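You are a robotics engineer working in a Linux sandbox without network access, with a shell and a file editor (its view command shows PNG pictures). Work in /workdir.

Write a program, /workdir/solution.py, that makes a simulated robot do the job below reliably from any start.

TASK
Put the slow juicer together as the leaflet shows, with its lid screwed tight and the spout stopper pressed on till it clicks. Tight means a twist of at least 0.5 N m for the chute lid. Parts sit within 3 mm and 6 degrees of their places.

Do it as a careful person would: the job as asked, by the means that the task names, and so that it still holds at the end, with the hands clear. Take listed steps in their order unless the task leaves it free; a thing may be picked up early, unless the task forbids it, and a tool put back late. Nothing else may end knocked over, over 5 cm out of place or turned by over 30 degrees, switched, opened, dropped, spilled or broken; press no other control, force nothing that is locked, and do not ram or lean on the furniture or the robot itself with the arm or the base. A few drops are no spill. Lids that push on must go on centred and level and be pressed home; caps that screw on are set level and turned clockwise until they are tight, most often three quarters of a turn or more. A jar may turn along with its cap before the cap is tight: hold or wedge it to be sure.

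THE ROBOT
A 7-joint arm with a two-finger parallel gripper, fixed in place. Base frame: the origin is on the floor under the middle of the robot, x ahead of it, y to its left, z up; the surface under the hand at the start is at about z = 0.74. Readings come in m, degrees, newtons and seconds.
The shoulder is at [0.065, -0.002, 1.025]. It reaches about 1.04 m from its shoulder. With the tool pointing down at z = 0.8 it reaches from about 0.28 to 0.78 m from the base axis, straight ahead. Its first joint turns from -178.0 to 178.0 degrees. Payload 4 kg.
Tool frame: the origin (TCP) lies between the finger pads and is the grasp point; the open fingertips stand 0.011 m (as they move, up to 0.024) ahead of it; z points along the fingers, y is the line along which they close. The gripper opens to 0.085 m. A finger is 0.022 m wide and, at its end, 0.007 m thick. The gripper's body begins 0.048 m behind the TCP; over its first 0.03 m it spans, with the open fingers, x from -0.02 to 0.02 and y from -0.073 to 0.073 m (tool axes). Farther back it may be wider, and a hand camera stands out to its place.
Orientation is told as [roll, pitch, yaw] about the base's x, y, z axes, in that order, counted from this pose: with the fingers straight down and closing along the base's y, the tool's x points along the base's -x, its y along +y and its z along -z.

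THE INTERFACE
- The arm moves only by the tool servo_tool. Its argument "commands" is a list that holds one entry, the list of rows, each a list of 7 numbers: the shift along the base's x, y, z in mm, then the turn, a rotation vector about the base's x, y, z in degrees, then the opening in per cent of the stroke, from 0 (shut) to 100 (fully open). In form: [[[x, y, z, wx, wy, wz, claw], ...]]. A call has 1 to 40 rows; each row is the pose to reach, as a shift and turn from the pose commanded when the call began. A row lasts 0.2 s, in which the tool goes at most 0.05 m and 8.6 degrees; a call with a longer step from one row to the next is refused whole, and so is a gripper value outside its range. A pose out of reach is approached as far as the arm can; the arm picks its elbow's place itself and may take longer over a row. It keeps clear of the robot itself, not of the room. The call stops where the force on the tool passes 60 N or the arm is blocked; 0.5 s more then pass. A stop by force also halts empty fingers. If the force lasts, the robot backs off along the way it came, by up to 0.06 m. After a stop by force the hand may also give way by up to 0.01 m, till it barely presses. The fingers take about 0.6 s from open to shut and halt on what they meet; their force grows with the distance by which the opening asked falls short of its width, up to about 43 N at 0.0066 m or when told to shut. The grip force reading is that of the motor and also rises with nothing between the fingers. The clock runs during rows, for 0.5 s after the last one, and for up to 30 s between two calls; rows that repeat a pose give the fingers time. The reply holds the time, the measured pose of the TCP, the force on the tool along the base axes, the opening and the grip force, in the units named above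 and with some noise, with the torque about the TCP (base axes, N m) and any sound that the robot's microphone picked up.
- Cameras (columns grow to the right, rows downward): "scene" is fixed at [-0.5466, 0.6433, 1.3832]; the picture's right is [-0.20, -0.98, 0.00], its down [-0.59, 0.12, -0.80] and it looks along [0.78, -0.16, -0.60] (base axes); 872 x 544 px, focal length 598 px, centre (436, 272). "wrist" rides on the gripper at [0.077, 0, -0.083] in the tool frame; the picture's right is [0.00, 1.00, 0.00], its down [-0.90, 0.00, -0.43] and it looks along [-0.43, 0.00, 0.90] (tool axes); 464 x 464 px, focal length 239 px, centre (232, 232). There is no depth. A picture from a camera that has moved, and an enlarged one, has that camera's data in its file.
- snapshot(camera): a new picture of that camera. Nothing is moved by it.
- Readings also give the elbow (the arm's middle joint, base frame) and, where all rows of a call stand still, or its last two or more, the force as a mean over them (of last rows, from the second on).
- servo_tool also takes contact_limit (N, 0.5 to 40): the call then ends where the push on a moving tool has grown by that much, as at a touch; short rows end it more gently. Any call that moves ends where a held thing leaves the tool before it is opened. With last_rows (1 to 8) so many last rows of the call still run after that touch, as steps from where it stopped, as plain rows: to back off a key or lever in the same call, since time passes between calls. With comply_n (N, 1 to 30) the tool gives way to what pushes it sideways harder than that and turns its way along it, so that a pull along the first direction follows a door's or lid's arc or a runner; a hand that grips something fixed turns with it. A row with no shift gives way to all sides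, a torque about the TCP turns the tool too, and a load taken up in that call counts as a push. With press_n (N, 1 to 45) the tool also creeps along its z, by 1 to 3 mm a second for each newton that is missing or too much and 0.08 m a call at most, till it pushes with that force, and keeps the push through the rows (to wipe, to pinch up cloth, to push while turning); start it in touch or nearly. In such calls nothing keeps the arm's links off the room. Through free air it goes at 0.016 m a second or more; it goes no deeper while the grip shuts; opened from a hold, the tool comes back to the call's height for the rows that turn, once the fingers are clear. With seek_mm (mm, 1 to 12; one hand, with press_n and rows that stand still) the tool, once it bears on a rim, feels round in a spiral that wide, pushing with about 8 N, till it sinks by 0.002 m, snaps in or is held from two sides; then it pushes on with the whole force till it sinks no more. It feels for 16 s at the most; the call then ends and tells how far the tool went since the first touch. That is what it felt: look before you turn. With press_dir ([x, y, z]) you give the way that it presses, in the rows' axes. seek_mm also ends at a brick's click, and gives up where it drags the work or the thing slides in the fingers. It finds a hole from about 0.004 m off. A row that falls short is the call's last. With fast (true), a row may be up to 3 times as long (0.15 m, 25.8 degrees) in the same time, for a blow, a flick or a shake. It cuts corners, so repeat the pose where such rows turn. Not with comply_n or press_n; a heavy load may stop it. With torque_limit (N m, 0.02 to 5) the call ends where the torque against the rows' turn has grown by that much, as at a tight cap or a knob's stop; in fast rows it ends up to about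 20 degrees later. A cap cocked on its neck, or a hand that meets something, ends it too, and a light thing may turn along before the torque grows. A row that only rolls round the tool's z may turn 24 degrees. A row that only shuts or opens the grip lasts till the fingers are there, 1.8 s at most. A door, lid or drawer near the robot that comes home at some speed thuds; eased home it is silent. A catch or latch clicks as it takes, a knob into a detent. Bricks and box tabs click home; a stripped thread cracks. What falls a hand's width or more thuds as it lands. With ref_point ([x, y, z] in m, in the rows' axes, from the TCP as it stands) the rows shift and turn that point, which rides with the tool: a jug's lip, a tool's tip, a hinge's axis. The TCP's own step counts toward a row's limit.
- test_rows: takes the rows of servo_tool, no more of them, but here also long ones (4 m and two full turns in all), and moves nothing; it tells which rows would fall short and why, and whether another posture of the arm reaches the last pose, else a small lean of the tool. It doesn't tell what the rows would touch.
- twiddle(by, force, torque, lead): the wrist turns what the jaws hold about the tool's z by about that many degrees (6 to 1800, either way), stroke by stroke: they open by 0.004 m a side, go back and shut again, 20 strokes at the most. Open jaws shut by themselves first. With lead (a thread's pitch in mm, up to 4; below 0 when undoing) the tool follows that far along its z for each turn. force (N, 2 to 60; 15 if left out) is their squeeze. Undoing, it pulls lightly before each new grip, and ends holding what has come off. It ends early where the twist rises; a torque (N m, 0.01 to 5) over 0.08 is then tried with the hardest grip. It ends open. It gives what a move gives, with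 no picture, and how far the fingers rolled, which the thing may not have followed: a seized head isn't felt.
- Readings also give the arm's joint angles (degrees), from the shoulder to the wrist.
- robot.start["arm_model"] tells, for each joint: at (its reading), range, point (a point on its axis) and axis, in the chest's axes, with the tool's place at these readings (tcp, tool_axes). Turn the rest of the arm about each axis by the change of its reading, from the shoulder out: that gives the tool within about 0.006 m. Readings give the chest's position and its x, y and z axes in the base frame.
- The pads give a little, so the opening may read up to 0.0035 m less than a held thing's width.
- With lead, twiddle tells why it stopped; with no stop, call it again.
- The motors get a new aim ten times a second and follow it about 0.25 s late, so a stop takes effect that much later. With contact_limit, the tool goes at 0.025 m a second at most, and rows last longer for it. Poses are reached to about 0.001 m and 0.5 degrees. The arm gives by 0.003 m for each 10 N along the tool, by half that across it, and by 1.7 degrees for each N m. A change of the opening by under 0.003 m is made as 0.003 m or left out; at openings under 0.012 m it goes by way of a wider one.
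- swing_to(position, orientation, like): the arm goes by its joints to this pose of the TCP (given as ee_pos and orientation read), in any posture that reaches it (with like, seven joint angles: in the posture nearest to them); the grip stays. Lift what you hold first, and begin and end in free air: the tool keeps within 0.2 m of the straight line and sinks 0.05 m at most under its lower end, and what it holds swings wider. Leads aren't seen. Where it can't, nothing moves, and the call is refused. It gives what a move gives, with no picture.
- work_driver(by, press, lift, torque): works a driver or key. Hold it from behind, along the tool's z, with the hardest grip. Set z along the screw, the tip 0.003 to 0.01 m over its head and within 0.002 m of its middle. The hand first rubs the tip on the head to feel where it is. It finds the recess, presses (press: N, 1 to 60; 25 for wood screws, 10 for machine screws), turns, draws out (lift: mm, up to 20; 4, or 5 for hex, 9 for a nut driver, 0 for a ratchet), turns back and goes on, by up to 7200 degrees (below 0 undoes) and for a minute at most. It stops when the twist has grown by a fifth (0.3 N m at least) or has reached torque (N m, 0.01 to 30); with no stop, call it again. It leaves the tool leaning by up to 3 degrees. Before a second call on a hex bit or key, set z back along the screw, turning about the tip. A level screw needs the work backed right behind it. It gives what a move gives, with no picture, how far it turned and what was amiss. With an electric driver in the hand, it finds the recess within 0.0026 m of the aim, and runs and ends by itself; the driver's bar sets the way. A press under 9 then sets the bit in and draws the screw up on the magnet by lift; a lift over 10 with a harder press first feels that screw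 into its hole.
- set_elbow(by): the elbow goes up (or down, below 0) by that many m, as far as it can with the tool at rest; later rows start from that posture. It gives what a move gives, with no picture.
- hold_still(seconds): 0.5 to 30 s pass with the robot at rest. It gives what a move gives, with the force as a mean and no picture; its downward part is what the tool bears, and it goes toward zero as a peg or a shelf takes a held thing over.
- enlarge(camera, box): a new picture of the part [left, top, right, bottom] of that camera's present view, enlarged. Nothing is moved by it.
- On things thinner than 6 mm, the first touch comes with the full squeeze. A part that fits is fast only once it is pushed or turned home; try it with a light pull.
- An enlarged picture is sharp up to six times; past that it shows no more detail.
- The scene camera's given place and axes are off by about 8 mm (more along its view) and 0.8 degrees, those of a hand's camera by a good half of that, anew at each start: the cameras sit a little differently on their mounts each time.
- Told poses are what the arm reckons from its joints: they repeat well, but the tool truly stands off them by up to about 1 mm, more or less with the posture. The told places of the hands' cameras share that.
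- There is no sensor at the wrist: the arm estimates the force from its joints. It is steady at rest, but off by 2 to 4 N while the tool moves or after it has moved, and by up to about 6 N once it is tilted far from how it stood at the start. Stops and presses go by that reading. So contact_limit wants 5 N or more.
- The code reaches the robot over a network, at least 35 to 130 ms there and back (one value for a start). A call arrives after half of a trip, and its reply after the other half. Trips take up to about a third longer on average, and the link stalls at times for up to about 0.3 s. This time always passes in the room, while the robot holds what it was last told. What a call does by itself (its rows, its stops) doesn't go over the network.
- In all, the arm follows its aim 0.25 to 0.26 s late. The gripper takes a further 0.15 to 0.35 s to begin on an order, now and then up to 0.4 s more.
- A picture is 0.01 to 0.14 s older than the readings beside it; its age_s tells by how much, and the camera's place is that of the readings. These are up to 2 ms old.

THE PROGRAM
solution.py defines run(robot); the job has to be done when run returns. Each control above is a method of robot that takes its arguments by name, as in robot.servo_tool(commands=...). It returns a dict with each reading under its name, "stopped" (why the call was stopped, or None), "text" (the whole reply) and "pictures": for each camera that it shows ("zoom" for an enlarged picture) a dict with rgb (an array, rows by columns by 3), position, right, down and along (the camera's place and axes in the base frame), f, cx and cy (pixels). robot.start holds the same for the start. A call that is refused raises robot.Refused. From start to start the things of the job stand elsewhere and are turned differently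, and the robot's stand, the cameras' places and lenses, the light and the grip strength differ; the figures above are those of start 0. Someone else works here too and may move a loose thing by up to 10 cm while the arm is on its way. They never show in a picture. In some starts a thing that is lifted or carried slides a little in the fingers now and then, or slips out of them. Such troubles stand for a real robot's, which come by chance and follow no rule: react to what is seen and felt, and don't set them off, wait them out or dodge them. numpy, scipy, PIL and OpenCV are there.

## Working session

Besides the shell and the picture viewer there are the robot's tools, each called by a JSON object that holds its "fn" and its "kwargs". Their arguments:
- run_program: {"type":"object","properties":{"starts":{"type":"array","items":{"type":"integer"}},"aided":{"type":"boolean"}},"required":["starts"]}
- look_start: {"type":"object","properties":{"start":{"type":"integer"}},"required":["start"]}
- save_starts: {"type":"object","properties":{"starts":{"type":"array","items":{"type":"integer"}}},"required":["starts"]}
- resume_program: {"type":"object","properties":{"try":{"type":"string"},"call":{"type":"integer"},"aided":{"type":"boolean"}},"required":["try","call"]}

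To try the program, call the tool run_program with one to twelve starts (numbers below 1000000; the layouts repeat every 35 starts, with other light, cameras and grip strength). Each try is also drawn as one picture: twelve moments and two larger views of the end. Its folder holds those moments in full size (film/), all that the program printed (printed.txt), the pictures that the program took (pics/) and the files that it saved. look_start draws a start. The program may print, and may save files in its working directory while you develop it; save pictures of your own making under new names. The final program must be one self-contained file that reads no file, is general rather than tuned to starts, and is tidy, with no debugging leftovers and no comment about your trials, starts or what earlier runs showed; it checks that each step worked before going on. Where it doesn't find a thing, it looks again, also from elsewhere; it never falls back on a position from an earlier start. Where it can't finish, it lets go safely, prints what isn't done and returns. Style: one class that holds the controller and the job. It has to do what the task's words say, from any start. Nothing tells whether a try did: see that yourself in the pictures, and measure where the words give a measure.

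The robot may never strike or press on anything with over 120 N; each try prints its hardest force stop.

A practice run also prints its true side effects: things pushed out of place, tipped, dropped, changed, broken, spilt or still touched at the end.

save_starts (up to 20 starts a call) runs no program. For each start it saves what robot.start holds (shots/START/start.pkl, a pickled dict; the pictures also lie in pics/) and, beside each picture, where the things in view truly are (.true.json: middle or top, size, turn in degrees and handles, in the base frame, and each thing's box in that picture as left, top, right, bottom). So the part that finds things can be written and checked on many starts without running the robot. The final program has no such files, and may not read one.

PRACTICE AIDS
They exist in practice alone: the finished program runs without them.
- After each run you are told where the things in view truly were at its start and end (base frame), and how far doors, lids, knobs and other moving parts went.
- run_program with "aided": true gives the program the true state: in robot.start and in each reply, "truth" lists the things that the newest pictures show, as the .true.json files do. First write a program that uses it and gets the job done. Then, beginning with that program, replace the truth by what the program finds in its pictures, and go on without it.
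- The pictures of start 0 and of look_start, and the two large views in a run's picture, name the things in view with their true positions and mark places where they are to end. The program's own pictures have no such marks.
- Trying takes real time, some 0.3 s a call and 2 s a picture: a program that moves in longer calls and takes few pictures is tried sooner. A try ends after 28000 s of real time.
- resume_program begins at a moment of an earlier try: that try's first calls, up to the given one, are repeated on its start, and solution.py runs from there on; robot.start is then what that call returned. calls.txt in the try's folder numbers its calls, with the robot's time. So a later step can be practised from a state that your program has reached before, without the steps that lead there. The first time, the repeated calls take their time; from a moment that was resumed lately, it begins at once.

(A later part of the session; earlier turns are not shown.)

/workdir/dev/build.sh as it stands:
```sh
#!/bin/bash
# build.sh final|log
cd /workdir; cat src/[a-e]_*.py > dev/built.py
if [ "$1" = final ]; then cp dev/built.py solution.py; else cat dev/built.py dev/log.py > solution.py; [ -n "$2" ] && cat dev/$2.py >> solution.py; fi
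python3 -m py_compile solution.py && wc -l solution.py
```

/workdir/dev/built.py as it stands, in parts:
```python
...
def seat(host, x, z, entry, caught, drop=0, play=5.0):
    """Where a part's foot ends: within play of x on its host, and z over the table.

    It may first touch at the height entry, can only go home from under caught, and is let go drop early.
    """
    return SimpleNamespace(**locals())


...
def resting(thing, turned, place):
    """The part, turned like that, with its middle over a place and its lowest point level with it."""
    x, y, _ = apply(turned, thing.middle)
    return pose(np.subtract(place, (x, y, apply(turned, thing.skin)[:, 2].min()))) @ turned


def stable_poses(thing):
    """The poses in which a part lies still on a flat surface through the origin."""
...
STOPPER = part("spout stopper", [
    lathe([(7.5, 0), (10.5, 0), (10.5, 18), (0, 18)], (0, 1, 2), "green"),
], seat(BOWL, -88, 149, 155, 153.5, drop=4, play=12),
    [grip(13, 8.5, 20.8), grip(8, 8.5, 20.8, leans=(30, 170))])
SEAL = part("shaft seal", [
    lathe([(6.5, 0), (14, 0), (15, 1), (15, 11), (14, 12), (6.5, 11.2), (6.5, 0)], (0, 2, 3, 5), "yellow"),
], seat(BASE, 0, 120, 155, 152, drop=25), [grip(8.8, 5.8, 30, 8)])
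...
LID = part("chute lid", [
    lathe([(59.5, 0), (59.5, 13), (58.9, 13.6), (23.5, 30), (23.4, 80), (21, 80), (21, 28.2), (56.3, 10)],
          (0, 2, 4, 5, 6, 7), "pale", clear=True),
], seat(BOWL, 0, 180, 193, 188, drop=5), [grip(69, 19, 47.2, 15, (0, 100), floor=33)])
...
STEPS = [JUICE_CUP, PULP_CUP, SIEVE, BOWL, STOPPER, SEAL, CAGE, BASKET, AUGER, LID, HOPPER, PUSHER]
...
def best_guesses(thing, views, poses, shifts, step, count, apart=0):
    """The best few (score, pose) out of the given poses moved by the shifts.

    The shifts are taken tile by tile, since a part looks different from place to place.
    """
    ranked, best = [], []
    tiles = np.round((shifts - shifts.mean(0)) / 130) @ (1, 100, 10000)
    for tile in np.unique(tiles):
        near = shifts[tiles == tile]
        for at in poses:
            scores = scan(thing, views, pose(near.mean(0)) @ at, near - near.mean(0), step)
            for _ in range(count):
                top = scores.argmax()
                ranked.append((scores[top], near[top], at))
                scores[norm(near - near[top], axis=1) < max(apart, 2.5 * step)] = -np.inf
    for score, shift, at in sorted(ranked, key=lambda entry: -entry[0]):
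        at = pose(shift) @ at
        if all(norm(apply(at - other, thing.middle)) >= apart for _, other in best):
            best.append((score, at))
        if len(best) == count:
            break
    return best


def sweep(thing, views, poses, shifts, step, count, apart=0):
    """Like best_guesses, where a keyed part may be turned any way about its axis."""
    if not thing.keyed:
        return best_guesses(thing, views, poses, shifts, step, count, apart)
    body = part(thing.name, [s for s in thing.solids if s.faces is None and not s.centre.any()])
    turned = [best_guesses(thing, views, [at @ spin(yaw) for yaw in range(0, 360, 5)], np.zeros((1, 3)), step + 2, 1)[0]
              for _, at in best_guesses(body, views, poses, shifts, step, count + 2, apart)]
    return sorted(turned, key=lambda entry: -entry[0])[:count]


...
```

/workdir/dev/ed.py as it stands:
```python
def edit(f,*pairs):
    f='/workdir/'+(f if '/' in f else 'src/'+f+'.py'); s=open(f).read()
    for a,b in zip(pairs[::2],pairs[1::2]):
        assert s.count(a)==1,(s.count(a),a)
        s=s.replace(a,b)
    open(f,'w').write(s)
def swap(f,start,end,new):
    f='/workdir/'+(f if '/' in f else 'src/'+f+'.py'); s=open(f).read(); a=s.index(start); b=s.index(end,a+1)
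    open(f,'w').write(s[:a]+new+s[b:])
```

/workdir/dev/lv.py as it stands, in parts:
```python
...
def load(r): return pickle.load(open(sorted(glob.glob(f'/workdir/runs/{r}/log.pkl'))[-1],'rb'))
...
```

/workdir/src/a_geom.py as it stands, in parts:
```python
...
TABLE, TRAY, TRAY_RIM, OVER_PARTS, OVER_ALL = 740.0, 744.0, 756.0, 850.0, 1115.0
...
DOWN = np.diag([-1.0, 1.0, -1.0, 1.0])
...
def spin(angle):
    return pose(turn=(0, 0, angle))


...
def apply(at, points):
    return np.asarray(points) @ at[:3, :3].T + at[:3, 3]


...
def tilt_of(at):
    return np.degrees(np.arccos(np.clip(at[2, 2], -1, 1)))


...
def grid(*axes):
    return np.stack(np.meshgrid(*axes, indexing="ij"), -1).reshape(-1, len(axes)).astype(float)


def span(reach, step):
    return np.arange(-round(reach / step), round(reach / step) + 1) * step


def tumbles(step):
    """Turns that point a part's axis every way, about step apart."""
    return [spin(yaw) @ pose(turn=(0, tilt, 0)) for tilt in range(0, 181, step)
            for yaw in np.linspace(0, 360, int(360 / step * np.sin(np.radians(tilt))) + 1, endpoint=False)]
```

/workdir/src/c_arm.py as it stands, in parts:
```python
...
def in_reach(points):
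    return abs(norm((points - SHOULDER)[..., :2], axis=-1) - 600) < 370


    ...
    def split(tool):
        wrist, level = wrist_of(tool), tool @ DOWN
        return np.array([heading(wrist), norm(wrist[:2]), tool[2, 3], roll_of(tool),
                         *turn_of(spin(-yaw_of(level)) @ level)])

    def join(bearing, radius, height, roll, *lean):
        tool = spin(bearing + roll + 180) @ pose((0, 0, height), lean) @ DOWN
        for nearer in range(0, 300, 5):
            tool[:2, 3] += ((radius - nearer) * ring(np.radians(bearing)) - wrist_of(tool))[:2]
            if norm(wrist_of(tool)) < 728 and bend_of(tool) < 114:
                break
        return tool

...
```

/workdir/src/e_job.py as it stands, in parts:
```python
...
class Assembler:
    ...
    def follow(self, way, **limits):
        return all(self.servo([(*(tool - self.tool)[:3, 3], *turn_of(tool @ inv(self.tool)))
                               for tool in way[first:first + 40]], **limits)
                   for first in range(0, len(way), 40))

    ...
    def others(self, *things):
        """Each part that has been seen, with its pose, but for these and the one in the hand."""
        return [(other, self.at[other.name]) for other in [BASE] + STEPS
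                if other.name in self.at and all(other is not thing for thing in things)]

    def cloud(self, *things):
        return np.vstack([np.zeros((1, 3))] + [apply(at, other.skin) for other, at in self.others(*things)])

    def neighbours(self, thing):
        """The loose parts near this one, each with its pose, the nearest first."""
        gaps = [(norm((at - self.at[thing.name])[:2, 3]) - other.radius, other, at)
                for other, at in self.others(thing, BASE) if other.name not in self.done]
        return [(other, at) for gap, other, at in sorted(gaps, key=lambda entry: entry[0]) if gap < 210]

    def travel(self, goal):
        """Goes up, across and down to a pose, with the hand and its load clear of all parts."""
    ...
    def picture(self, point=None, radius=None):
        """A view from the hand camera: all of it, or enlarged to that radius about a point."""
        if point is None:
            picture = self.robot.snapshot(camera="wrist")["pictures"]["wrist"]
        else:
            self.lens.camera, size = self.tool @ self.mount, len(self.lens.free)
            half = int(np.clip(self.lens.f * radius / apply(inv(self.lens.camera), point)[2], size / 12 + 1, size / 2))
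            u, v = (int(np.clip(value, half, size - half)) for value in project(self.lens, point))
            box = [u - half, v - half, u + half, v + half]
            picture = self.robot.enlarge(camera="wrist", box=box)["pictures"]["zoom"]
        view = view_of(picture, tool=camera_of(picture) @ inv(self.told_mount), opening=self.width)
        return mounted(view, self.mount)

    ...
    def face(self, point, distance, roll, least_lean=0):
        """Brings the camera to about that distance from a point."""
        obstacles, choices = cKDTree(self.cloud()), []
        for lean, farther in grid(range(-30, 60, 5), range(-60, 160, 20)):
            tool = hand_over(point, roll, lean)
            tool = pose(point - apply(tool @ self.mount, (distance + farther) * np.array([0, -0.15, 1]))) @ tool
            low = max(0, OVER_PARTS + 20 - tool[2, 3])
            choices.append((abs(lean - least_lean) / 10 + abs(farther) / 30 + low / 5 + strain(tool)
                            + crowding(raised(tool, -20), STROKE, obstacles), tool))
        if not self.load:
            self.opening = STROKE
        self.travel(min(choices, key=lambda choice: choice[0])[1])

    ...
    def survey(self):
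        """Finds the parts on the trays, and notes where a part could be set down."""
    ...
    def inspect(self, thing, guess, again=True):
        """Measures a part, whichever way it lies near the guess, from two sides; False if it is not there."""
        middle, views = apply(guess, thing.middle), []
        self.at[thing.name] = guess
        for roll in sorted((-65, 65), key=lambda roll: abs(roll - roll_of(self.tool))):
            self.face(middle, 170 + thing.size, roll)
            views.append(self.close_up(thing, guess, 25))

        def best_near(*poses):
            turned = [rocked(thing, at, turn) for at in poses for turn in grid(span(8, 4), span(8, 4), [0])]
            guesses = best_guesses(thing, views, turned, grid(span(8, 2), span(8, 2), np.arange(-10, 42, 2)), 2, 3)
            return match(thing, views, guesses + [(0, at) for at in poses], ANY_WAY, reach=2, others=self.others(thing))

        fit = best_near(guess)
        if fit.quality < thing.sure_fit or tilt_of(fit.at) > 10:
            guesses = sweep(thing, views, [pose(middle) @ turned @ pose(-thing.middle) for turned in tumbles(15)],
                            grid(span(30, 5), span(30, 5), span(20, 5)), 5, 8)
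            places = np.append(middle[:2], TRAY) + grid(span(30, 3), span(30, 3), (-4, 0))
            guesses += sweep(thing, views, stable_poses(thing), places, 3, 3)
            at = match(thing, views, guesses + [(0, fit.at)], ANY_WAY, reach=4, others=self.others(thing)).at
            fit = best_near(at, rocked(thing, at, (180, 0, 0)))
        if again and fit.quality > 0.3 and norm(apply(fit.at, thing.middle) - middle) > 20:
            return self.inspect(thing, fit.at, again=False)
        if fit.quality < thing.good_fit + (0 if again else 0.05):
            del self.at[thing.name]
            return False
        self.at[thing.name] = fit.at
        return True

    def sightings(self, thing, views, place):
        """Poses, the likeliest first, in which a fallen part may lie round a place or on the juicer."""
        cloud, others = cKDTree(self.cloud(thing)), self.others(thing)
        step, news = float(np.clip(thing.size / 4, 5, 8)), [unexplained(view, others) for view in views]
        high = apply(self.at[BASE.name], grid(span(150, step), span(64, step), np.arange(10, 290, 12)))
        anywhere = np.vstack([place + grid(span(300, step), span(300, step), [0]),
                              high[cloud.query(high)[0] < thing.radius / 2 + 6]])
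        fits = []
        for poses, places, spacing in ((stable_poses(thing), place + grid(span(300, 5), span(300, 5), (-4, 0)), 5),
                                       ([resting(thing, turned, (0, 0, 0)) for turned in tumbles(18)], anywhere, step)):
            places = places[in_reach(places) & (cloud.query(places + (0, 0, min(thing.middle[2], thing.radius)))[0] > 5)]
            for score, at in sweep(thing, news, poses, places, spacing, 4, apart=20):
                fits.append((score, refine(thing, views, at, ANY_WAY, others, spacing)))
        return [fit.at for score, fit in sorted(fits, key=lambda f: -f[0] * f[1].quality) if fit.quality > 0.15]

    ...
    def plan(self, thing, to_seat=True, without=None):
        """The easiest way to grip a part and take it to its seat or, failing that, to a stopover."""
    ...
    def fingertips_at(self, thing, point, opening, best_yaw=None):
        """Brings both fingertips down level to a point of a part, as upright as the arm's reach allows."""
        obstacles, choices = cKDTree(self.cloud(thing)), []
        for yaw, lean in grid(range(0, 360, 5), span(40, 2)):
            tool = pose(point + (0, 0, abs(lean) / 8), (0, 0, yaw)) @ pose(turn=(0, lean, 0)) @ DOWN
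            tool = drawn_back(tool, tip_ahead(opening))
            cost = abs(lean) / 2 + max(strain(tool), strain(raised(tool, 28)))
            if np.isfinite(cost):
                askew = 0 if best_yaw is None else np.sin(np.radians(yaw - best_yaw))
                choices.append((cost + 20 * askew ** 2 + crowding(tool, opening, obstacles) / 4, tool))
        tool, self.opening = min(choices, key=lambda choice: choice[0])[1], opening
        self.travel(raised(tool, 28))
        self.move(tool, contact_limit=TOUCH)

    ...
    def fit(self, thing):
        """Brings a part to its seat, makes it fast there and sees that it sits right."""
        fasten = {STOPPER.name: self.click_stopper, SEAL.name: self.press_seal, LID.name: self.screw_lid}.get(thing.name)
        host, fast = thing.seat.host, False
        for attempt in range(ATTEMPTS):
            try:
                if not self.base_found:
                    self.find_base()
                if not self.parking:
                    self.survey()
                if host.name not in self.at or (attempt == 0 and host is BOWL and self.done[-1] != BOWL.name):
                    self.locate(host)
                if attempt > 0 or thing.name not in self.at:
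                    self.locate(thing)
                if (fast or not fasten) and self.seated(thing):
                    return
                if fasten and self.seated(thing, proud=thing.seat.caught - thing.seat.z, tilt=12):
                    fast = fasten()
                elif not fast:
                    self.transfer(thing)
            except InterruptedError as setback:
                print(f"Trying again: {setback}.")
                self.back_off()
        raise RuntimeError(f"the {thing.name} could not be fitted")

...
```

```bash
cd /workdir && cat > dev/t2.py <<'EOF'
from ed import *
edit('e_job',
'''                               for tool in way[first:first + 40]], **limits)
                   for first in range(0, len(way), 40))''',
'''                               for tool in way[index:index + 40]], **limits)
                   for index in range(0, len(way), 40))''',
'sorted(gaps, key=lambda entry: entry[0])','sorted(gaps, key=first)',
'self.travel(min(choices, key=lambda choice: choice[0])[1])','self.travel(min(choices, key=first)[1])',
'min(choices, key=lambda choice: choice[0])[1], opening','min(choices, key=first)[1], opening',
'''            half = int(np.clip(self.lens.f * radius / apply(inv(self.lens.camera), point)[2], size / 12 + 1, size / 2))
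''','''            depth = apply(inv(self.lens.camera), point)[2]
            half = int(np.clip(self.lens.f * radius / depth, size / 12 + 1, size / 2))
''',
'''        middle, views = apply(guess, thing.middle), []
''','''        middle, others, views = apply(guess, thing.middle), self.others(thing), []
''',
'''ANY_WAY, reach=2, others=self.others(thing))''','''ANY_WAY, reach=2, others=others)''',
'''ANY_WAY, reach=4, others=self.others(thing)).at''','''ANY_WAY, reach=4, others=others).at''',
'''        fits = []
        for poses, places, spacing in ((stable_poses(thing), place + grid(span(300, 5), span(300, 5), (-4, 0)), 5),
                                       ([resting(thing, turned, (0, 0, 0)) for turned in tumbles(18)], anywhere, step)):
            places = places[in_reach(places) & (cloud.query(places + (0, 0, min(thing.middle[2], thing.radius)))[0] > 5)]
            for score, at in sweep(thing, news, poses, places, spacing, 4, apart=20):
''','''        flat = place + grid(span(300, 5), span(300, 5), (TABLE - TRAY, 0))
        propped, fits = [resting(thing, turned, (0, 0, 0)) for turned in tumbles(18)], []
        for poses, places, spacing in ((stable_poses(thing), flat, 5), (propped, anywhere, step)):
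            free = cloud.query(places + (0, 0, min(thing.middle[2], thing.radius)))[0] > 5
            for score, at in sweep(thing, news, poses, places[free & in_reach(places)], spacing, 4, apart=20):
''',
'''        fasten = {STOPPER.name: self.click_stopper, SEAL.name: self.press_seal, LID.name: self.screw_lid}.get(thing.name)
        host, fast = thing.seat.host, False
''','''        fastenings = {STOPPER.name: self.click_stopper, SEAL.name: self.press_seal, LID.name: self.screw_lid}
        fasten, host, fast = fastenings.get(thing.name), thing.seat.host, False
''')
edit('d_sight',
'sorted(ranked, key=lambda entry: -entry[0])','sorted(ranked, key=first, reverse=True)',
'''    turned = [best_guesses(thing, views, [at @ spin(yaw) for yaw in range(0, 360, 5)], np.zeros((1, 3)), step + 2, 1)[0]
''','''    turns = [spin(yaw) for yaw in range(0, 360, 5)]
    turned = [best_guesses(thing, views, at @ turns, np.zeros((1, 3)), step + 2, 1)[0]
''',
'sorted(turned, key=lambda entry: -entry[0])','sorted(turned, key=first, reverse=True)')
EOF
dev/py dev/t2.py
cat > dev/t1.py <<'EOF'
from lv import *
from multiprocessing import Pool
class J(Assembler):
    def __init__(s): pass
def one(r):
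    S,F,m=load(f'037_start{r}'); o=[]
    park=None
    for i,th in enumerate(STEPS):
        n=[k for k,f in enumerate(F) if f['name']==th.name and f['who']=='pick'][0]
        j=J(); j.at=dict(S[F[n]['views'][-1][0]]['at']); j.tried=[]; j.done=[t.name for t in STEPS[:i]]
        if park is None:
            j.parking=[]; j.lookouts=lambda:[]; j.survey(); park=j.parking
        j.parking=park
        t=time.time(); p=j.plan(th)
        o.append(f"{th.name.split()[-1][:4]} {p.cost:.1f} L{tilt_of(p.hold@DOWN):.0f} {'' if p.goal.on_seat else 'STOP'}{np.int32((p.goal.over-p.goal.at)[:2,3]) if norm((p.goal.over-p.goal.at)[:2,3])>.1 else ''} {time.time()-t:.0f}s|" if p else 'NONE')
    return f'{r} '+' '.join(o)
for l in Pool(4).map(one,range(140,152)): print(l)
EOF
time dev/py dev/t1.py
```

```text
140 cup 3.8 L15 [-24  -8] 0s| cup 1.3 L5 [24  8] 0s| siev 0.1 L0 [-16 -16] 0s| bowl 2.8 L10  0s| stop 0.0 L0 [-8 -8] 0s| seal 0.9 L0  0s| cage 1.4 L0  0s| bask 1.9 L0  0s| auge 0.0 L0  0s| lid 0.0 L0  0s| hopp 0.0 L44  0s| push 1.4 L5  0s|
141 cup 1.9 L5 [-24  -8] 0s| cup 2.5 L10 [24  8] 0s| siev 0.1 L0 [-16 -16] 0s| bowl 2.7 L10  0s| stop 0.0 L0 [-8 -8] 0s| seal 0.9 L0  0s| cage 1.6 L0  0s| bask 2.1 L0  0s| auge 0.0 L0  0s| lid 0.2 L0  0s| hopp 0.0 L44  0s| push 3.1 L10  0s|
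142 cup 2.6 L10 [-16  16] 0s| cup 0.1 L0 [ 16 -16] 0s| siev 0.1 L0 [-8 16] 0s| bowl 3.8 L15  0s| stop 0.1 L0 [-8  8] 0s| seal 0.9 L0  0s| cage 1.5 L0  0s| bask 2.0 L0  0s| auge 0.0 L0  0s| lid 0.0 L0  0s| hopp 0.0 L44  0s| push 2.7 L10  0s|
143 cup 3.8 L15 [24  8] 0s| cup 1.5 L5 [-24  -8] 0s| siev 1.3 L5 [16  8] 0s| bowl 3.8 L10  0s| stop 1.0 L0 [8 8] 0s| seal 0.8 L0  0s| cage 1.4 L0  0s| bask 1.9 L0  0s| auge 0.0 L0  0s| lid 0.0 L0  0s| hopp 0.0 L44  0s| push 2.5 L5  0s|
144 cup 3.8 L15 [-24  -8] 0s| cup 1.3 L5 [24  8] 0s| siev 0.2 L0 [-16 -16] 0s| bowl 5.2 L20  0s| stop 0.0 L0 [-16   0] 0s| seal 0.9 L0  0s| cage 1.5 L0  0s| bask 2.0 L0  0s| auge 0.0 L0  0s| lid 1.3 L5  0s| hopp 0.0 L44  0s| push 1.4 L5  0s|
145 cup 1.3 L5 [ 8 23] 0s| cup 0.0 L0 [ -8 -24] 0s| siev 0.1 L0 [ 8 16] 0s| bowl 0.3 L0  0s| stop 0.0 L0 [ 0 16] 0s| seal 0.9 L0  0s| cage 1.5 L0  0s| bask 2.1 L0  0s| auge 0.0 L0  0s| lid 0.0 L0  0s| hopp 0.0 L44  0s| push 0.5 L0  0s|
146 cup 0.0 L0 [24  0] 0s| cup 0.0 L0 [-24   0] 0s| siev 0.1 L0 [16  0] 0s| bowl 0.0 L0  0s| stop 0.0 L0 [16  0] 0s| seal 0.8 L0  0s| cage 1.3 L0  0s| bask 1.7 L0  0s| auge 0.0 L0  0s| lid 0.0 L0  0s| hopp 0.0 L44  0s| push 0.1 L0  0s|
147 cup 4.5 L15 [ 8 24] 0s| cup 1.9 L5 [ -8 -24] 0s| siev 2.5 L5 [ 8 16] 0s| bowl 5.0 L15  0s| stop 1.3 L5 [8 8] 0s| seal 0.9 L0  0s| cage 1.3 L0  0s| bask 1.8 L0  0s| auge 0.0 L0  0s| lid 0.0 L0  0s| hopp 0.0 L44  0s| push 2.6 L10  0s|
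148 cup 4.4 L15 [-16 -16] 0s| cup 1.6 L5 [16 16] 0s| siev 0.1 L0 [ -8 -16] 0s| bowl 5.4 L20  1s| stop 0.0 L0 [-8 -8] 0s| seal 0.9 L0  0s| cage 1.3 L0  0s| bask 1.8 L0  0s| auge 0.0 L0  0s| lid 0.0 L0  0s| hopp 0.0 L44  0s| push 0.5 L0  0s|
149 cup 6.3 L25 [ 8 24] 0s| cup 2.7 L10 [ -8 -24] 0s| siev 2.9 L10 [ 8 16] 0s| bowl 7.5 L30  1s| stop 2.5 L10 [8 8] 0s| seal 0.9 L0  0s| cage 1.3 L0  0s| bask 1.7 L0  0s| auge 0.0 L0  0s| lid 0.0 L0  0s| hopp 0.0 L44  0s| push 2.8 L10  0s|
150 cup 0.5 L0 [16 16] 0s| cup 0.0 L0 [-16 -16] 0s| siev 0.1 L0 [15  8] 0s| bowl 0.1 L0  0s| stop 0.0 L0 [8 8] 0s| seal 0.9 L0  0s| cage 1.4 L0  0s| bask 1.8 L0  0s| auge 0.0 L0  0s| lid 0.0 L0  0s| hopp 0.0 L44  0s| push 0.5 L0  0s|
151 cup 6.3 L25 [24  0] 0s| cup 3.8 L15 [-24   0] 0s| siev 0.1 L0 [16  0] 0s| bowl 7.0 L25  0s| stop 1.5 L5 [16  0] 0s| seal 0.9 L0  0s| cage 1.4 L0  0s| bask 2.0 L0  0s| auge 0.0 L0  0s| lid 0.0 L0  0s| hopp 0.0 L44  0s| push 1.6 L5  0s|
real	0m7.682s
user	0m12.378s
sys	0m0.248s
```

```bash
cd /workdir && dev/build.sh log x4
```

```text
1432 solution.py
```

{"fn": "run_program", "kwargs": {"starts": [158,152,153,175,176,179,180,181,183,185], "aided": true}}

```text
start 158: the program ran to its end; ended at 629 s after 381 calls; force stops 0; side effects: none; picture: runs/044_start158/film.png
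truly, at the start (base frame, m): juicer base middle [0.295, 0.532, 0.817], turned -107.0 degrees; juice cup middle [-0.024, 0.777, 0.786], turned -43.0 degrees; pulp cup middle [-0.091, 0.707, 0.786], turned -43.0 degrees; foam sieve middle [0.025, 0.591, 0.756], turned -43.0 degrees; juicer bowl middle [0.104, 0.799, 0.781], turned -43.0 degrees; shaft seal middle [-0.035, 0.647, 0.75], turned -43.0 degrees; wiper cage middle [0.543, 0.239, 0.773], turned -47.0 degrees; strainer basket middle [0.404, 0.301, 0.777], turned -47.0 degrees; pressing auger middle [0.401, 0.197, 0.774], turned -47.0 degrees; feed hopper middle [0.085, 0.667, 0.764], turned -43.0 degrees; fruit pusher middle [0.472, 0.147, 0.792], turned -47.0 degrees; spout stopper middle [-0.001, 0.695, 0.753], turned -43.0 degrees; chute lid middle [0.511, 0.384, 0.784], turned -47.0 degrees; juicer bowl tray middle [0.045, 0.734, 0.748], turned -43.0 degrees
truly, at the end (base frame, m): juicer base middle [0.295, 0.532, 0.817], turned -107.0 degrees; juice cup middle [0.329, 0.635, 0.792], turned -69.0 degrees; pulp cup middle [0.267, 0.428, 0.792], turned -79.0 degrees; foam sieve middle [0.329, 0.635, 0.831], turned -62.0 degrees; juicer bowl middle [0.291, 0.534, 0.893], turned -108.0 degrees; wiper cage middle [0.297, 0.532, 0.889], turned 36.0 degrees; strainer basket middle [0.297, 0.533, 0.893], turned -66.0 degrees; pressing auger middle [0.297, 0.531, 0.902], turned -14.0 degrees; feed hopper middle [0.297, 0.53, 1.006], turned -59.0 degrees; fruit pusher middle [0.298, 0.531, 0.994], turned -3.0 degrees; spout stopper middle [0.325, 0.614, 0.898], turned -94.0 degrees; chute lid middle [0.297, 0.53, 0.96], turned -153.0 degrees

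start 152: the program ran to its end; ended at 721 s after 441 calls; force stops 0; side effects: none; picture: runs/044_start152/film.png
truly, at the start (base frame, m): juicer base middle [0.349, 0.521, 0.817], turned -51.0 degrees; juice cup middle [0.05, 0.784, 0.786], turned -48.0 degrees; pulp cup middle [-0.024, 0.721, 0.786], turned -48.0 degrees; foam sieve middle [0.08, 0.594, 0.756], turned -48.0 degrees; juicer bowl middle [0.179, 0.793, 0.781], turned -48.0 degrees; shaft seal middle [0.026, 0.655, 0.75], turned -48.0 degrees; wiper cage middle [0.624, 0.241, 0.773], turned -47.0 degrees; strainer basket middle [0.485, 0.304, 0.777], turned -47.0 degrees; pressing auger middle [0.482, 0.199, 0.774], turned -47.0 degrees; feed hopper middle [0.148, 0.663, 0.764], turned -48.0 degrees; fruit pusher middle [0.553, 0.149, 0.792], turned -47.0 degrees; spout stopper middle [0.064, 0.7, 0.753], turned -48.0 degrees; chute lid middle [0.593, 0.386, 0.784], turned -47.0 degrees
truly, at the end (base frame, m): juicer base middle [0.349, 0.521, 0.817], turned -51.0 degrees; juice cup middle [0.283, 0.607, 0.792], turned -26.0 degrees; pulp cup middle [0.418, 0.439, 0.792], turned 102.0 degrees; foam sieve middle [0.282, 0.607, 0.831], turned -40.0 degrees; juicer bowl middle [0.345, 0.519, 0.893], turned -52.0 degrees; wiper cage middle [0.351, 0.523, 0.889], turned -37.0 degrees; strainer basket middle [0.351, 0.524, 0.893], turned -47.0 degrees; pressing auger middle [0.35, 0.523, 0.902], turned -6.0 degrees; feed hopper middle [0.351, 0.521, 1.006], turned 63.0 degrees; fruit pusher middle [0.351, 0.522, 0.994], turned -5.0 degrees; spout stopper middle [0.297, 0.592, 0.898], turned -48.0 degrees; chute lid middle [0.351, 0.522, 0.96], turned -160.0 degrees

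start 153: the program ran to its end; ended at 692 s after 412 calls; force stops 0; side effects: none; picture: runs/044_start153/film.png
truly, at the start (base frame, m): juicer base middle [0.344, 0.522, 0.817], turned -11.0 degrees; juice cup middle [0.037, 0.786, 0.786], turned -46.0 degrees; pulp cup middle [-0.034, 0.72, 0.786], turned -46.0 degrees; foam sieve middle [0.076, 0.598, 0.756], turned -46.0 degrees; juicer bowl middle [0.166, 0.802, 0.781], turned -46.0 degrees; shaft seal middle [0.019, 0.657, 0.75], turned -46.0 degrees; wiper cage middle [0.624, 0.238, 0.773], turned -49.0 degrees; strainer basket middle [0.487, 0.304, 0.777], turned -49.0 degrees; pressing auger middle [0.481, 0.199, 0.774], turned -49.0 degrees; feed hopper middle [0.14, 0.67, 0.764], turned -46.0 degrees; fruit pusher middle [0.55, 0.147, 0.792], turned -49.0 degrees; spout stopper middle [0.055, 0.703, 0.753], turned -46.0 degrees; chute lid middle [0.596, 0.383, 0.784], turned -49.0 degrees; juicer tray middle [0.566, 0.281, 0.748], turned -49.0 degrees
truly, at the end (base frame, m): juicer base middle [0.344, 0.522, 0.817], turned -11.0 degrees; juice cup middle [0.238, 0.543, 0.792], turned -115.0 degrees; foam sieve middle [0.239, 0.542, 0.831], turned -113.0 degrees; juicer bowl middle [0.343, 0.518, 0.893], turned -13.0 degrees; wiper cage middle [0.345, 0.526, 0.889], turned -19.0 degrees; strainer basket middle [0.346, 0.526, 0.893], turned -32.0 degrees; pressing auger middle [0.344, 0.524, 0.902], turned -13.0 degrees; feed hopper middle [0.346, 0.524, 1.006], turned -47.0 degrees; fruit pusher middle [0.346, 0.524, 0.994], turned -7.0 degrees; spout stopper middle [0.26, 0.544, 0.898], turned -137.0 degrees; chute lid middle [0.345, 0.524, 0.96], turned -166.0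 degrees; juicer leaflet middle [0.532, 0.768, 0.873], turned -54.0 degrees

start 175: the program ran to its end; ended at 753 s after 410 calls; force stops 0; side effects: none; picture: runs/044_start175/film.png
truly, at the start (base frame, m): juicer base middle [0.235, 0.514, 0.817], turned 27.0 degrees; juice cup middle [-0.053, 0.732, 0.786], turned -44.0 degrees; pulp cup middle [-0.122, 0.664, 0.786], turned -44.0 degrees; foam sieve middle [-0.009, 0.545, 0.756], turned -44.0 degrees; juicer bowl middle [0.075, 0.751, 0.781], turned -44.0 degrees; shaft seal middle [-0.068, 0.602, 0.75], turned -44.0 degrees; wiper cage middle [0.523, 0.226, 0.773], turned -61.0 degrees; strainer basket middle [0.403, 0.319, 0.777], turned -61.0 degrees; pressing auger middle [0.375, 0.218, 0.774], turned -61.0 degrees; feed hopper middle [0.053, 0.618, 0.764], turned -44.0 degrees; fruit pusher middle [0.432, 0.153, 0.792], turned -61.0 degrees; spout stopper middle [-0.033, 0.649, 0.753], turned -44.0 degrees; chute lid middle [0.526, 0.375, 0.784], turned -61.0 degrees; juicer tray middle [0.476, 0.28, 0.748], turned -61.0 degrees
truly, at the end (base frame, m): juicer base middle [0.235, 0.514, 0.817], turned 27.0 degrees; juice cup middle [0.138, 0.466, 0.792], turned -88.0 degrees; pulp cup middle [0.33, 0.566, 0.792], turned -97.0 degrees; foam sieve middle [0.138, 0.466, 0.831], turned -158.0 degrees; juicer bowl middle [0.237, 0.51, 0.893], turned 25.0 degrees; wiper cage middle [0.236, 0.518, 0.889], turned -15.0 degrees; strainer basket middle [0.236, 0.517, 0.893], turned 41.0 degrees; pressing auger middle [0.234, 0.515, 0.902], turned -23.0 degrees; feed hopper middle [0.236, 0.516, 1.006], turned -56.0 degrees; fruit pusher middle [0.235, 0.516, 0.994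], turned -22.0 degrees; spout stopper middle [0.156, 0.479, 0.898], turned -105.0 degrees; chute lid middle [0.236, 0.517, 0.96], turned -168.0 degrees

start 176: the program ran to its end; ended at 529 s after 188 calls; force stops 0; side effects: none; picture: runs/044_start176/film.png
truly, at the start (base frame, m): juicer base middle [0.406, 0.508, 0.817], turned 36.0 degrees; juice cup middle [0.103, 0.703, 0.786], turned -42.0 degrees; pulp cup middle [0.036, 0.633, 0.786], turned -42.0 degrees; foam sieve middle [0.154, 0.518, 0.756], turned -42.0 degrees; juicer bowl middle [0.231, 0.727, 0.781], turned -42.0 degrees; shaft seal middle [0.093, 0.573, 0.75], turned -42.0 degrees; wiper cage middle [0.69, 0.181, 0.773], turned -44.0 degrees; strainer basket middle [0.548, 0.235, 0.777], turned -44.0 degrees; pressing auger middle [0.551, 0.131, 0.774], turned -44.0 degrees; feed hopper middle [0.213, 0.594, 0.764], turned -42.0 degrees; fruit pusher middle [0.625, 0.085, 0.792], turned -44.0 degrees; spout stopper middle [0.126, 0.621, 0.753], turned -42.0 degrees; chute lid middle [0.65, 0.324, 0.784], turned -44.0 degrees
truly, at the end (base frame, m): juicer base middle [0.406, 0.508, 0.817], turned 36.0 degrees; juice cup middle [0.317, 0.447, 0.792], turned -73.0 degrees; pulp cup middle [0.492, 0.573, 0.792], turned -86.0 degrees; foam sieve middle [0.318, 0.446, 0.831], turned -46.0 degrees; juicer bowl middle [0.379, 0.623, 0.81], turned 24.0 degrees; shaft seal middle [0.093, 0.573, 0.75], turned -42.0 degrees; wiper cage middle [0.69, 0.181, 0.773], turned -44.0 degrees; strainer basket middle [0.548, 0.235, 0.777], turned -44.0 degrees; pressing auger middle [0.551, 0.131, 0.774], turned -44.0 degrees; feed hopper middle [0.213, 0.594, 0.764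], turned -42.0 degrees; fruit pusher middle [0.625, 0.085, 0.792], turned -44.0 degrees; spout stopper middle [0.126, 0.622, 0.753], turned -42.0 degrees; chute lid middle [0.65, 0.324, 0.784], turned -44.0 degrees; juicer bowl tray middle [0.172, 0.661, 0.748], turned -42.0 degrees; juicer leaflet middle [0.707, 0.701, 0.873], turned -24.0 degrees

start 179: the program ran to its end; ended at 927 s after 498 calls; force stops 0; side effects: none; picture: runs/044_start179/film.png
truly, at the start (base frame, m): juicer base middle [0.382, 0.454, 0.817], turned 21.0 degrees; juice cup middle [0.073, 0.753, 0.786], turned -41.0 degrees; pulp cup middle [0.007, 0.682, 0.786], turned -41.0 degrees; foam sieve middle [0.126, 0.569, 0.756], turned -41.0 degrees; juicer bowl middle [0.2, 0.779, 0.781], turned -41.0 degrees; shaft seal middle [0.064, 0.623, 0.75], turned -41.0 degrees; wiper cage middle [0.666, 0.226, 0.773], turned -52.0 degrees; strainer basket middle [0.532, 0.299, 0.777], turned -52.0 degrees; pressing auger middle [0.522, 0.195, 0.774], turned -52.0 degrees; feed hopper middle [0.184, 0.646, 0.764], turned -41.0 degrees; fruit pusher middle [0.589, 0.139, 0.792], turned -52.0 degrees; spout stopper middle [0.097, 0.672, 0.753], turned -41.0 degrees; chute lid middle [0.646, 0.373, 0.784], turned -52.0 degrees; juicer tray middle [0.611, 0.272, 0.748], turned -52.0 degrees
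truly, at the end (base frame, m): juicer base middle [0.382, 0.454, 0.817], turned 21.0 degrees; juice cup middle [0.281, 0.416, 0.792], turned 171.0 degrees; pulp cup middle [0.482, 0.495, 0.792], turned -90.0 degrees; foam sieve middle [0.281, 0.416, 0.831], turned -91.0 degrees; juicer bowl middle [0.384, 0.45, 0.893], turned 19.0 degrees; wiper cage middle [0.383, 0.458, 0.889], turned -64.0 degrees; strainer basket middle [0.382, 0.458, 0.893], turned -68.0 degrees; pressing auger middle [0.381, 0.456, 0.902], turned -21.0 degrees; feed hopper middle [0.382, 0.457, 1.006], turned -60.0 degrees; fruit pusher middle [0.383, 0.457, 0.994], turned -20.0 degrees; spout stopper middle [0.299, 0.427, 0.898], turned -110.0 degrees; chute lid middle [0.382, 0.457, 0.96], turned -169.0 degrees

start 180: the program ran to its end; ended at 727 s after 426 calls; force stops 0; side effects: none; picture: runs/044_start180/film.png
truly, at the start (base frame, m): juicer base middle [0.37, 0.407, 0.817], turned -113.0 degrees; juice cup middle [0.096, 0.689, 0.786], turned -46.0 degrees; pulp cup middle [0.025, 0.623, 0.786], turned -46.0 degrees; foam sieve middle [0.133, 0.5, 0.756], turned -46.0 degrees; juicer bowl middle [0.225, 0.703, 0.781], turned -46.0 degrees; shaft seal middle [0.077, 0.56, 0.75], turned -46.0 degrees; wiper cage middle [0.652, 0.155, 0.773], turned -57.0 degrees; strainer basket middle [0.525, 0.239, 0.777], turned -57.0 degrees; pressing auger middle [0.505, 0.136, 0.774], turned -57.0 degrees; feed hopper middle [0.198, 0.572, 0.764], turned -46.0 degrees; fruit pusher middle [0.566, 0.075, 0.792], turned -57.0 degrees; spout stopper middle [0.113, 0.605, 0.753], turned -46.0 degrees; chute lid middle [0.644, 0.303, 0.784], turned -57.0 degrees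; juicer tray middle [0.601, 0.205, 0.748], turned -57.0 degrees
truly, at the end (base frame, m): juicer base middle [0.37, 0.407, 0.817], turned -113.0 degrees; juice cup middle [0.414, 0.506, 0.792], turned -81.0 degrees; pulp cup middle [0.33, 0.308, 0.792], turned -99.0 degrees; foam sieve middle [0.415, 0.506, 0.831], turned -91.0 degrees; juicer bowl middle [0.366, 0.409, 0.893], turned -115.0 degrees; wiper cage middle [0.371, 0.407, 0.889], turned -23.0 degrees; strainer basket middle [0.372, 0.408, 0.893], turned -55.0 degrees; pressing auger middle [0.371, 0.407, 0.902], turned -20.0 degrees; feed hopper middle [0.371, 0.405, 1.006], turned -179.0 degrees; fruit pusher middle [0.371, 0.405, 0.994], turned 1.0 degrees; spout stopper middle [0.408, 0.485, 0.898], turned -101.0 degrees; chute lid middle [0.372, 0.405, 0.96], turned -175.0 degrees

start 181: the program ran to its end; ended at 743 s after 416 calls; force stops 0; side effects: none; picture: runs/044_start181/film.png
truly, at the start (base frame, m): juicer base middle [0.449, -0.013, 0.817], turned 176.0 degrees; juice cup middle [0.456, 0.429, 0.786], turned -97.0 degrees; pulp cup middle [0.36, 0.443, 0.786], turned -97.0 degrees; foam sieve middle [0.334, 0.282, 0.756], turned -97.0 degrees; juicer bowl middle [0.549, 0.338, 0.781], turned -97.0 degrees; shaft seal middle [0.344, 0.363, 0.75], turned -97.0 degrees; wiper cage middle [0.463, -0.353, 0.773], turned -101.0 degrees; strainer basket middle [0.431, -0.204, 0.777], turned -101.0 degrees; pressing auger middle [0.345, -0.263, 0.774], turned -101.0 degrees; feed hopper middle [0.43, 0.276, 0.764], turned -97.0 degrees; fruit pusher middle [0.347, -0.35, 0.792], turned -101.0 degrees; spout stopper middle [0.403, 0.364, 0.753],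 turned -97.0 degrees; chute lid middle [0.561, -0.241, 0.784], turned -101.0 degrees; juicer bowl tray middle [0.461, 0.348, 0.748], turned -97.0 degrees
truly, at the end (base frame, m): juicer base middle [0.449, -0.013, 0.817], turned 176.0 degrees; juice cup middle [0.558, -0.024, 0.792], turned 62.0 degrees; pulp cup middle [0.341, -0.006, 0.792], turned -152.0 degrees; foam sieve middle [0.559, -0.024, 0.831], turned -131.0 degrees; juicer bowl middle [0.45, -0.009, 0.893], turned 174.0 degrees; wiper cage middle [0.448, -0.017, 0.889], turned -36.0 degrees; strainer basket middle [0.449, -0.017, 0.893], turned -26.0 degrees; pressing auger middle [0.449, -0.015, 0.902], turned -55.0 degrees; feed hopper middle [0.447, -0.015, 1.006], turned -132.0 degrees; fruit pusher middle [0.447, -0.015, 0.994], turned -76.0 degrees; spout stopper middle [0.535, -0.024, 0.898], turned -159.0 degrees; chute lid middle [0.448, -0.015, 0.96], turned 130.0 degrees

start 183: the program ran to its end; ended at 628 s after 329 calls; force stops 0; side effects: none; picture: runs/044_start183/film.png
truly, at the start (base frame, m): juicer base middle [0.276, 0.465, 0.817], turned 49.0 degrees; juice cup middle [-0.06, 0.752, 0.786], turned -40.0 degrees; pulp cup middle [-0.124, 0.678, 0.786], turned -40.0 degrees; foam sieve middle [-0.001, 0.569, 0.756], turned -40.0 degrees; juicer bowl middle [0.066, 0.781, 0.781], turned -40.0 degrees; shaft seal middle [-0.064, 0.621, 0.75], turned -40.0 degrees; wiper cage middle [0.56, 0.186, 0.773], turned -40.0 degrees; strainer basket middle [0.414, 0.231, 0.777], turned -40.0 degrees; pressing auger middle [0.424, 0.127, 0.774], turned -40.0 degrees; feed hopper middle [0.055, 0.647, 0.764], turned -40.0 degrees; fruit pusher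 middle [0.5, 0.086, 0.792], turned -40.0 degrees; spout stopper middle [-0.033, 0.671, 0.753], turned -40.0 degrees; chute lid middle [0.511, 0.326, 0.784], turned -40.0 degrees
truly, at the end (base frame, m): juicer base middle [0.276, 0.465, 0.817], turned 49.0 degrees; juice cup middle [0.204, 0.386, 0.792], turned -71.0 degrees; pulp cup middle [0.347, 0.549, 0.792], turned -81.0 degrees; foam sieve middle [0.204, 0.387, 0.831], turned -54.0 degrees; juicer bowl middle [0.279, 0.46, 0.893], turned 49.0 degrees; shaft seal middle [0.275, 0.467, 0.866], turned -51.0 degrees; wiper cage middle [0.276, 0.467, 0.889], turned 10.0 degrees; strainer basket middle [0.277, 0.468, 0.893], turned 10.0 degrees; pressing auger middle [0.28, 0.482, 0.918], turned 56.0 degrees; feed hopper middle [0.055, 0.647, 0.764], turned -40.0 degrees; fruit pusher middle [0.5, 0.086, 0.792], turned -40.0 degrees; spout stopper middle [0.218, 0.399, 0.898], turned -80.0 degrees; chute lid middle [0.511, 0.326, 0.784], turned -40.0 degrees; juicer leaflet middle [0.529, 0.711, 0.873], turned -58.0 degrees; juicer tray middle [0.497, 0.22, 0.748], turned -40.0 degrees

start 185: the program ran to its end; ended at 685 s after 411 calls; force stops 0; side effects: none; picture: runs/044_start185/film.png
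truly, at the start (base frame, m): juicer base middle [0.415, 0.373, 0.817], turned -139.0 degrees; juice cup middle [0.103, 0.674, 0.786], turned -47.0 degrees; pulp cup middle [0.031, 0.61, 0.786], turned -47.0 degrees; foam sieve middle [0.138, 0.486, 0.756], turned -47.0 degrees; juicer bowl middle [0.232, 0.687, 0.781], turned -47.0 degrees; shaft seal middle [0.082, 0.546, 0.75], turned -47.0 degrees; wiper cage middle [0.667, 0.133, 0.773], turned -55.0 degrees; strainer basket middle [0.538, 0.215, 0.777], turned -55.0 degrees; pressing auger middle [0.52, 0.111, 0.774], turned -55.0 degrees; feed hopper middle [0.204, 0.556, 0.764], turned -47.0 degrees; fruit pusher middle [0.583, 0.052, 0.792], turned -55.0 degrees; spout stopper middle [0.119, 0.591, 0.753], turned -47.0 degrees; chute lid middle [0.656, 0.281, 0.784], turned -55.0 degrees; juicer bowl tray middle [0.169, 0.626, 0.748], turned -47.0 degrees
truly, at the end (base frame, m): juicer base middle [0.415, 0.373, 0.817], turned -139.0 degrees; juice cup middle [0.499, 0.442, 0.792], turned -87.0 degrees; pulp cup middle [0.333, 0.301, 0.792], turned -118.0 degrees; foam sieve middle [0.5, 0.443, 0.831], turned -16.0 degrees; juicer bowl middle [0.412, 0.376, 0.893], turned -141.0 degrees; wiper cage middle [0.416, 0.372, 0.889], turned 3.0 degrees; strainer basket middle [0.417, 0.372, 0.893], turned 3.0 degrees; pressing auger middle [0.416, 0.371, 0.902], turned -25.0 degrees; feed hopper middle [0.415, 0.37, 1.006], turned -67.0 degrees; fruit pusher middle [0.415, 0.37, 0.994], turned -24.0 degrees; spout stopper middle [0.483, 0.426, 0.898], turned -107.0 degrees; chute lid middle [0.415, 0.37, 0.96], turned -174.0 degrees
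```

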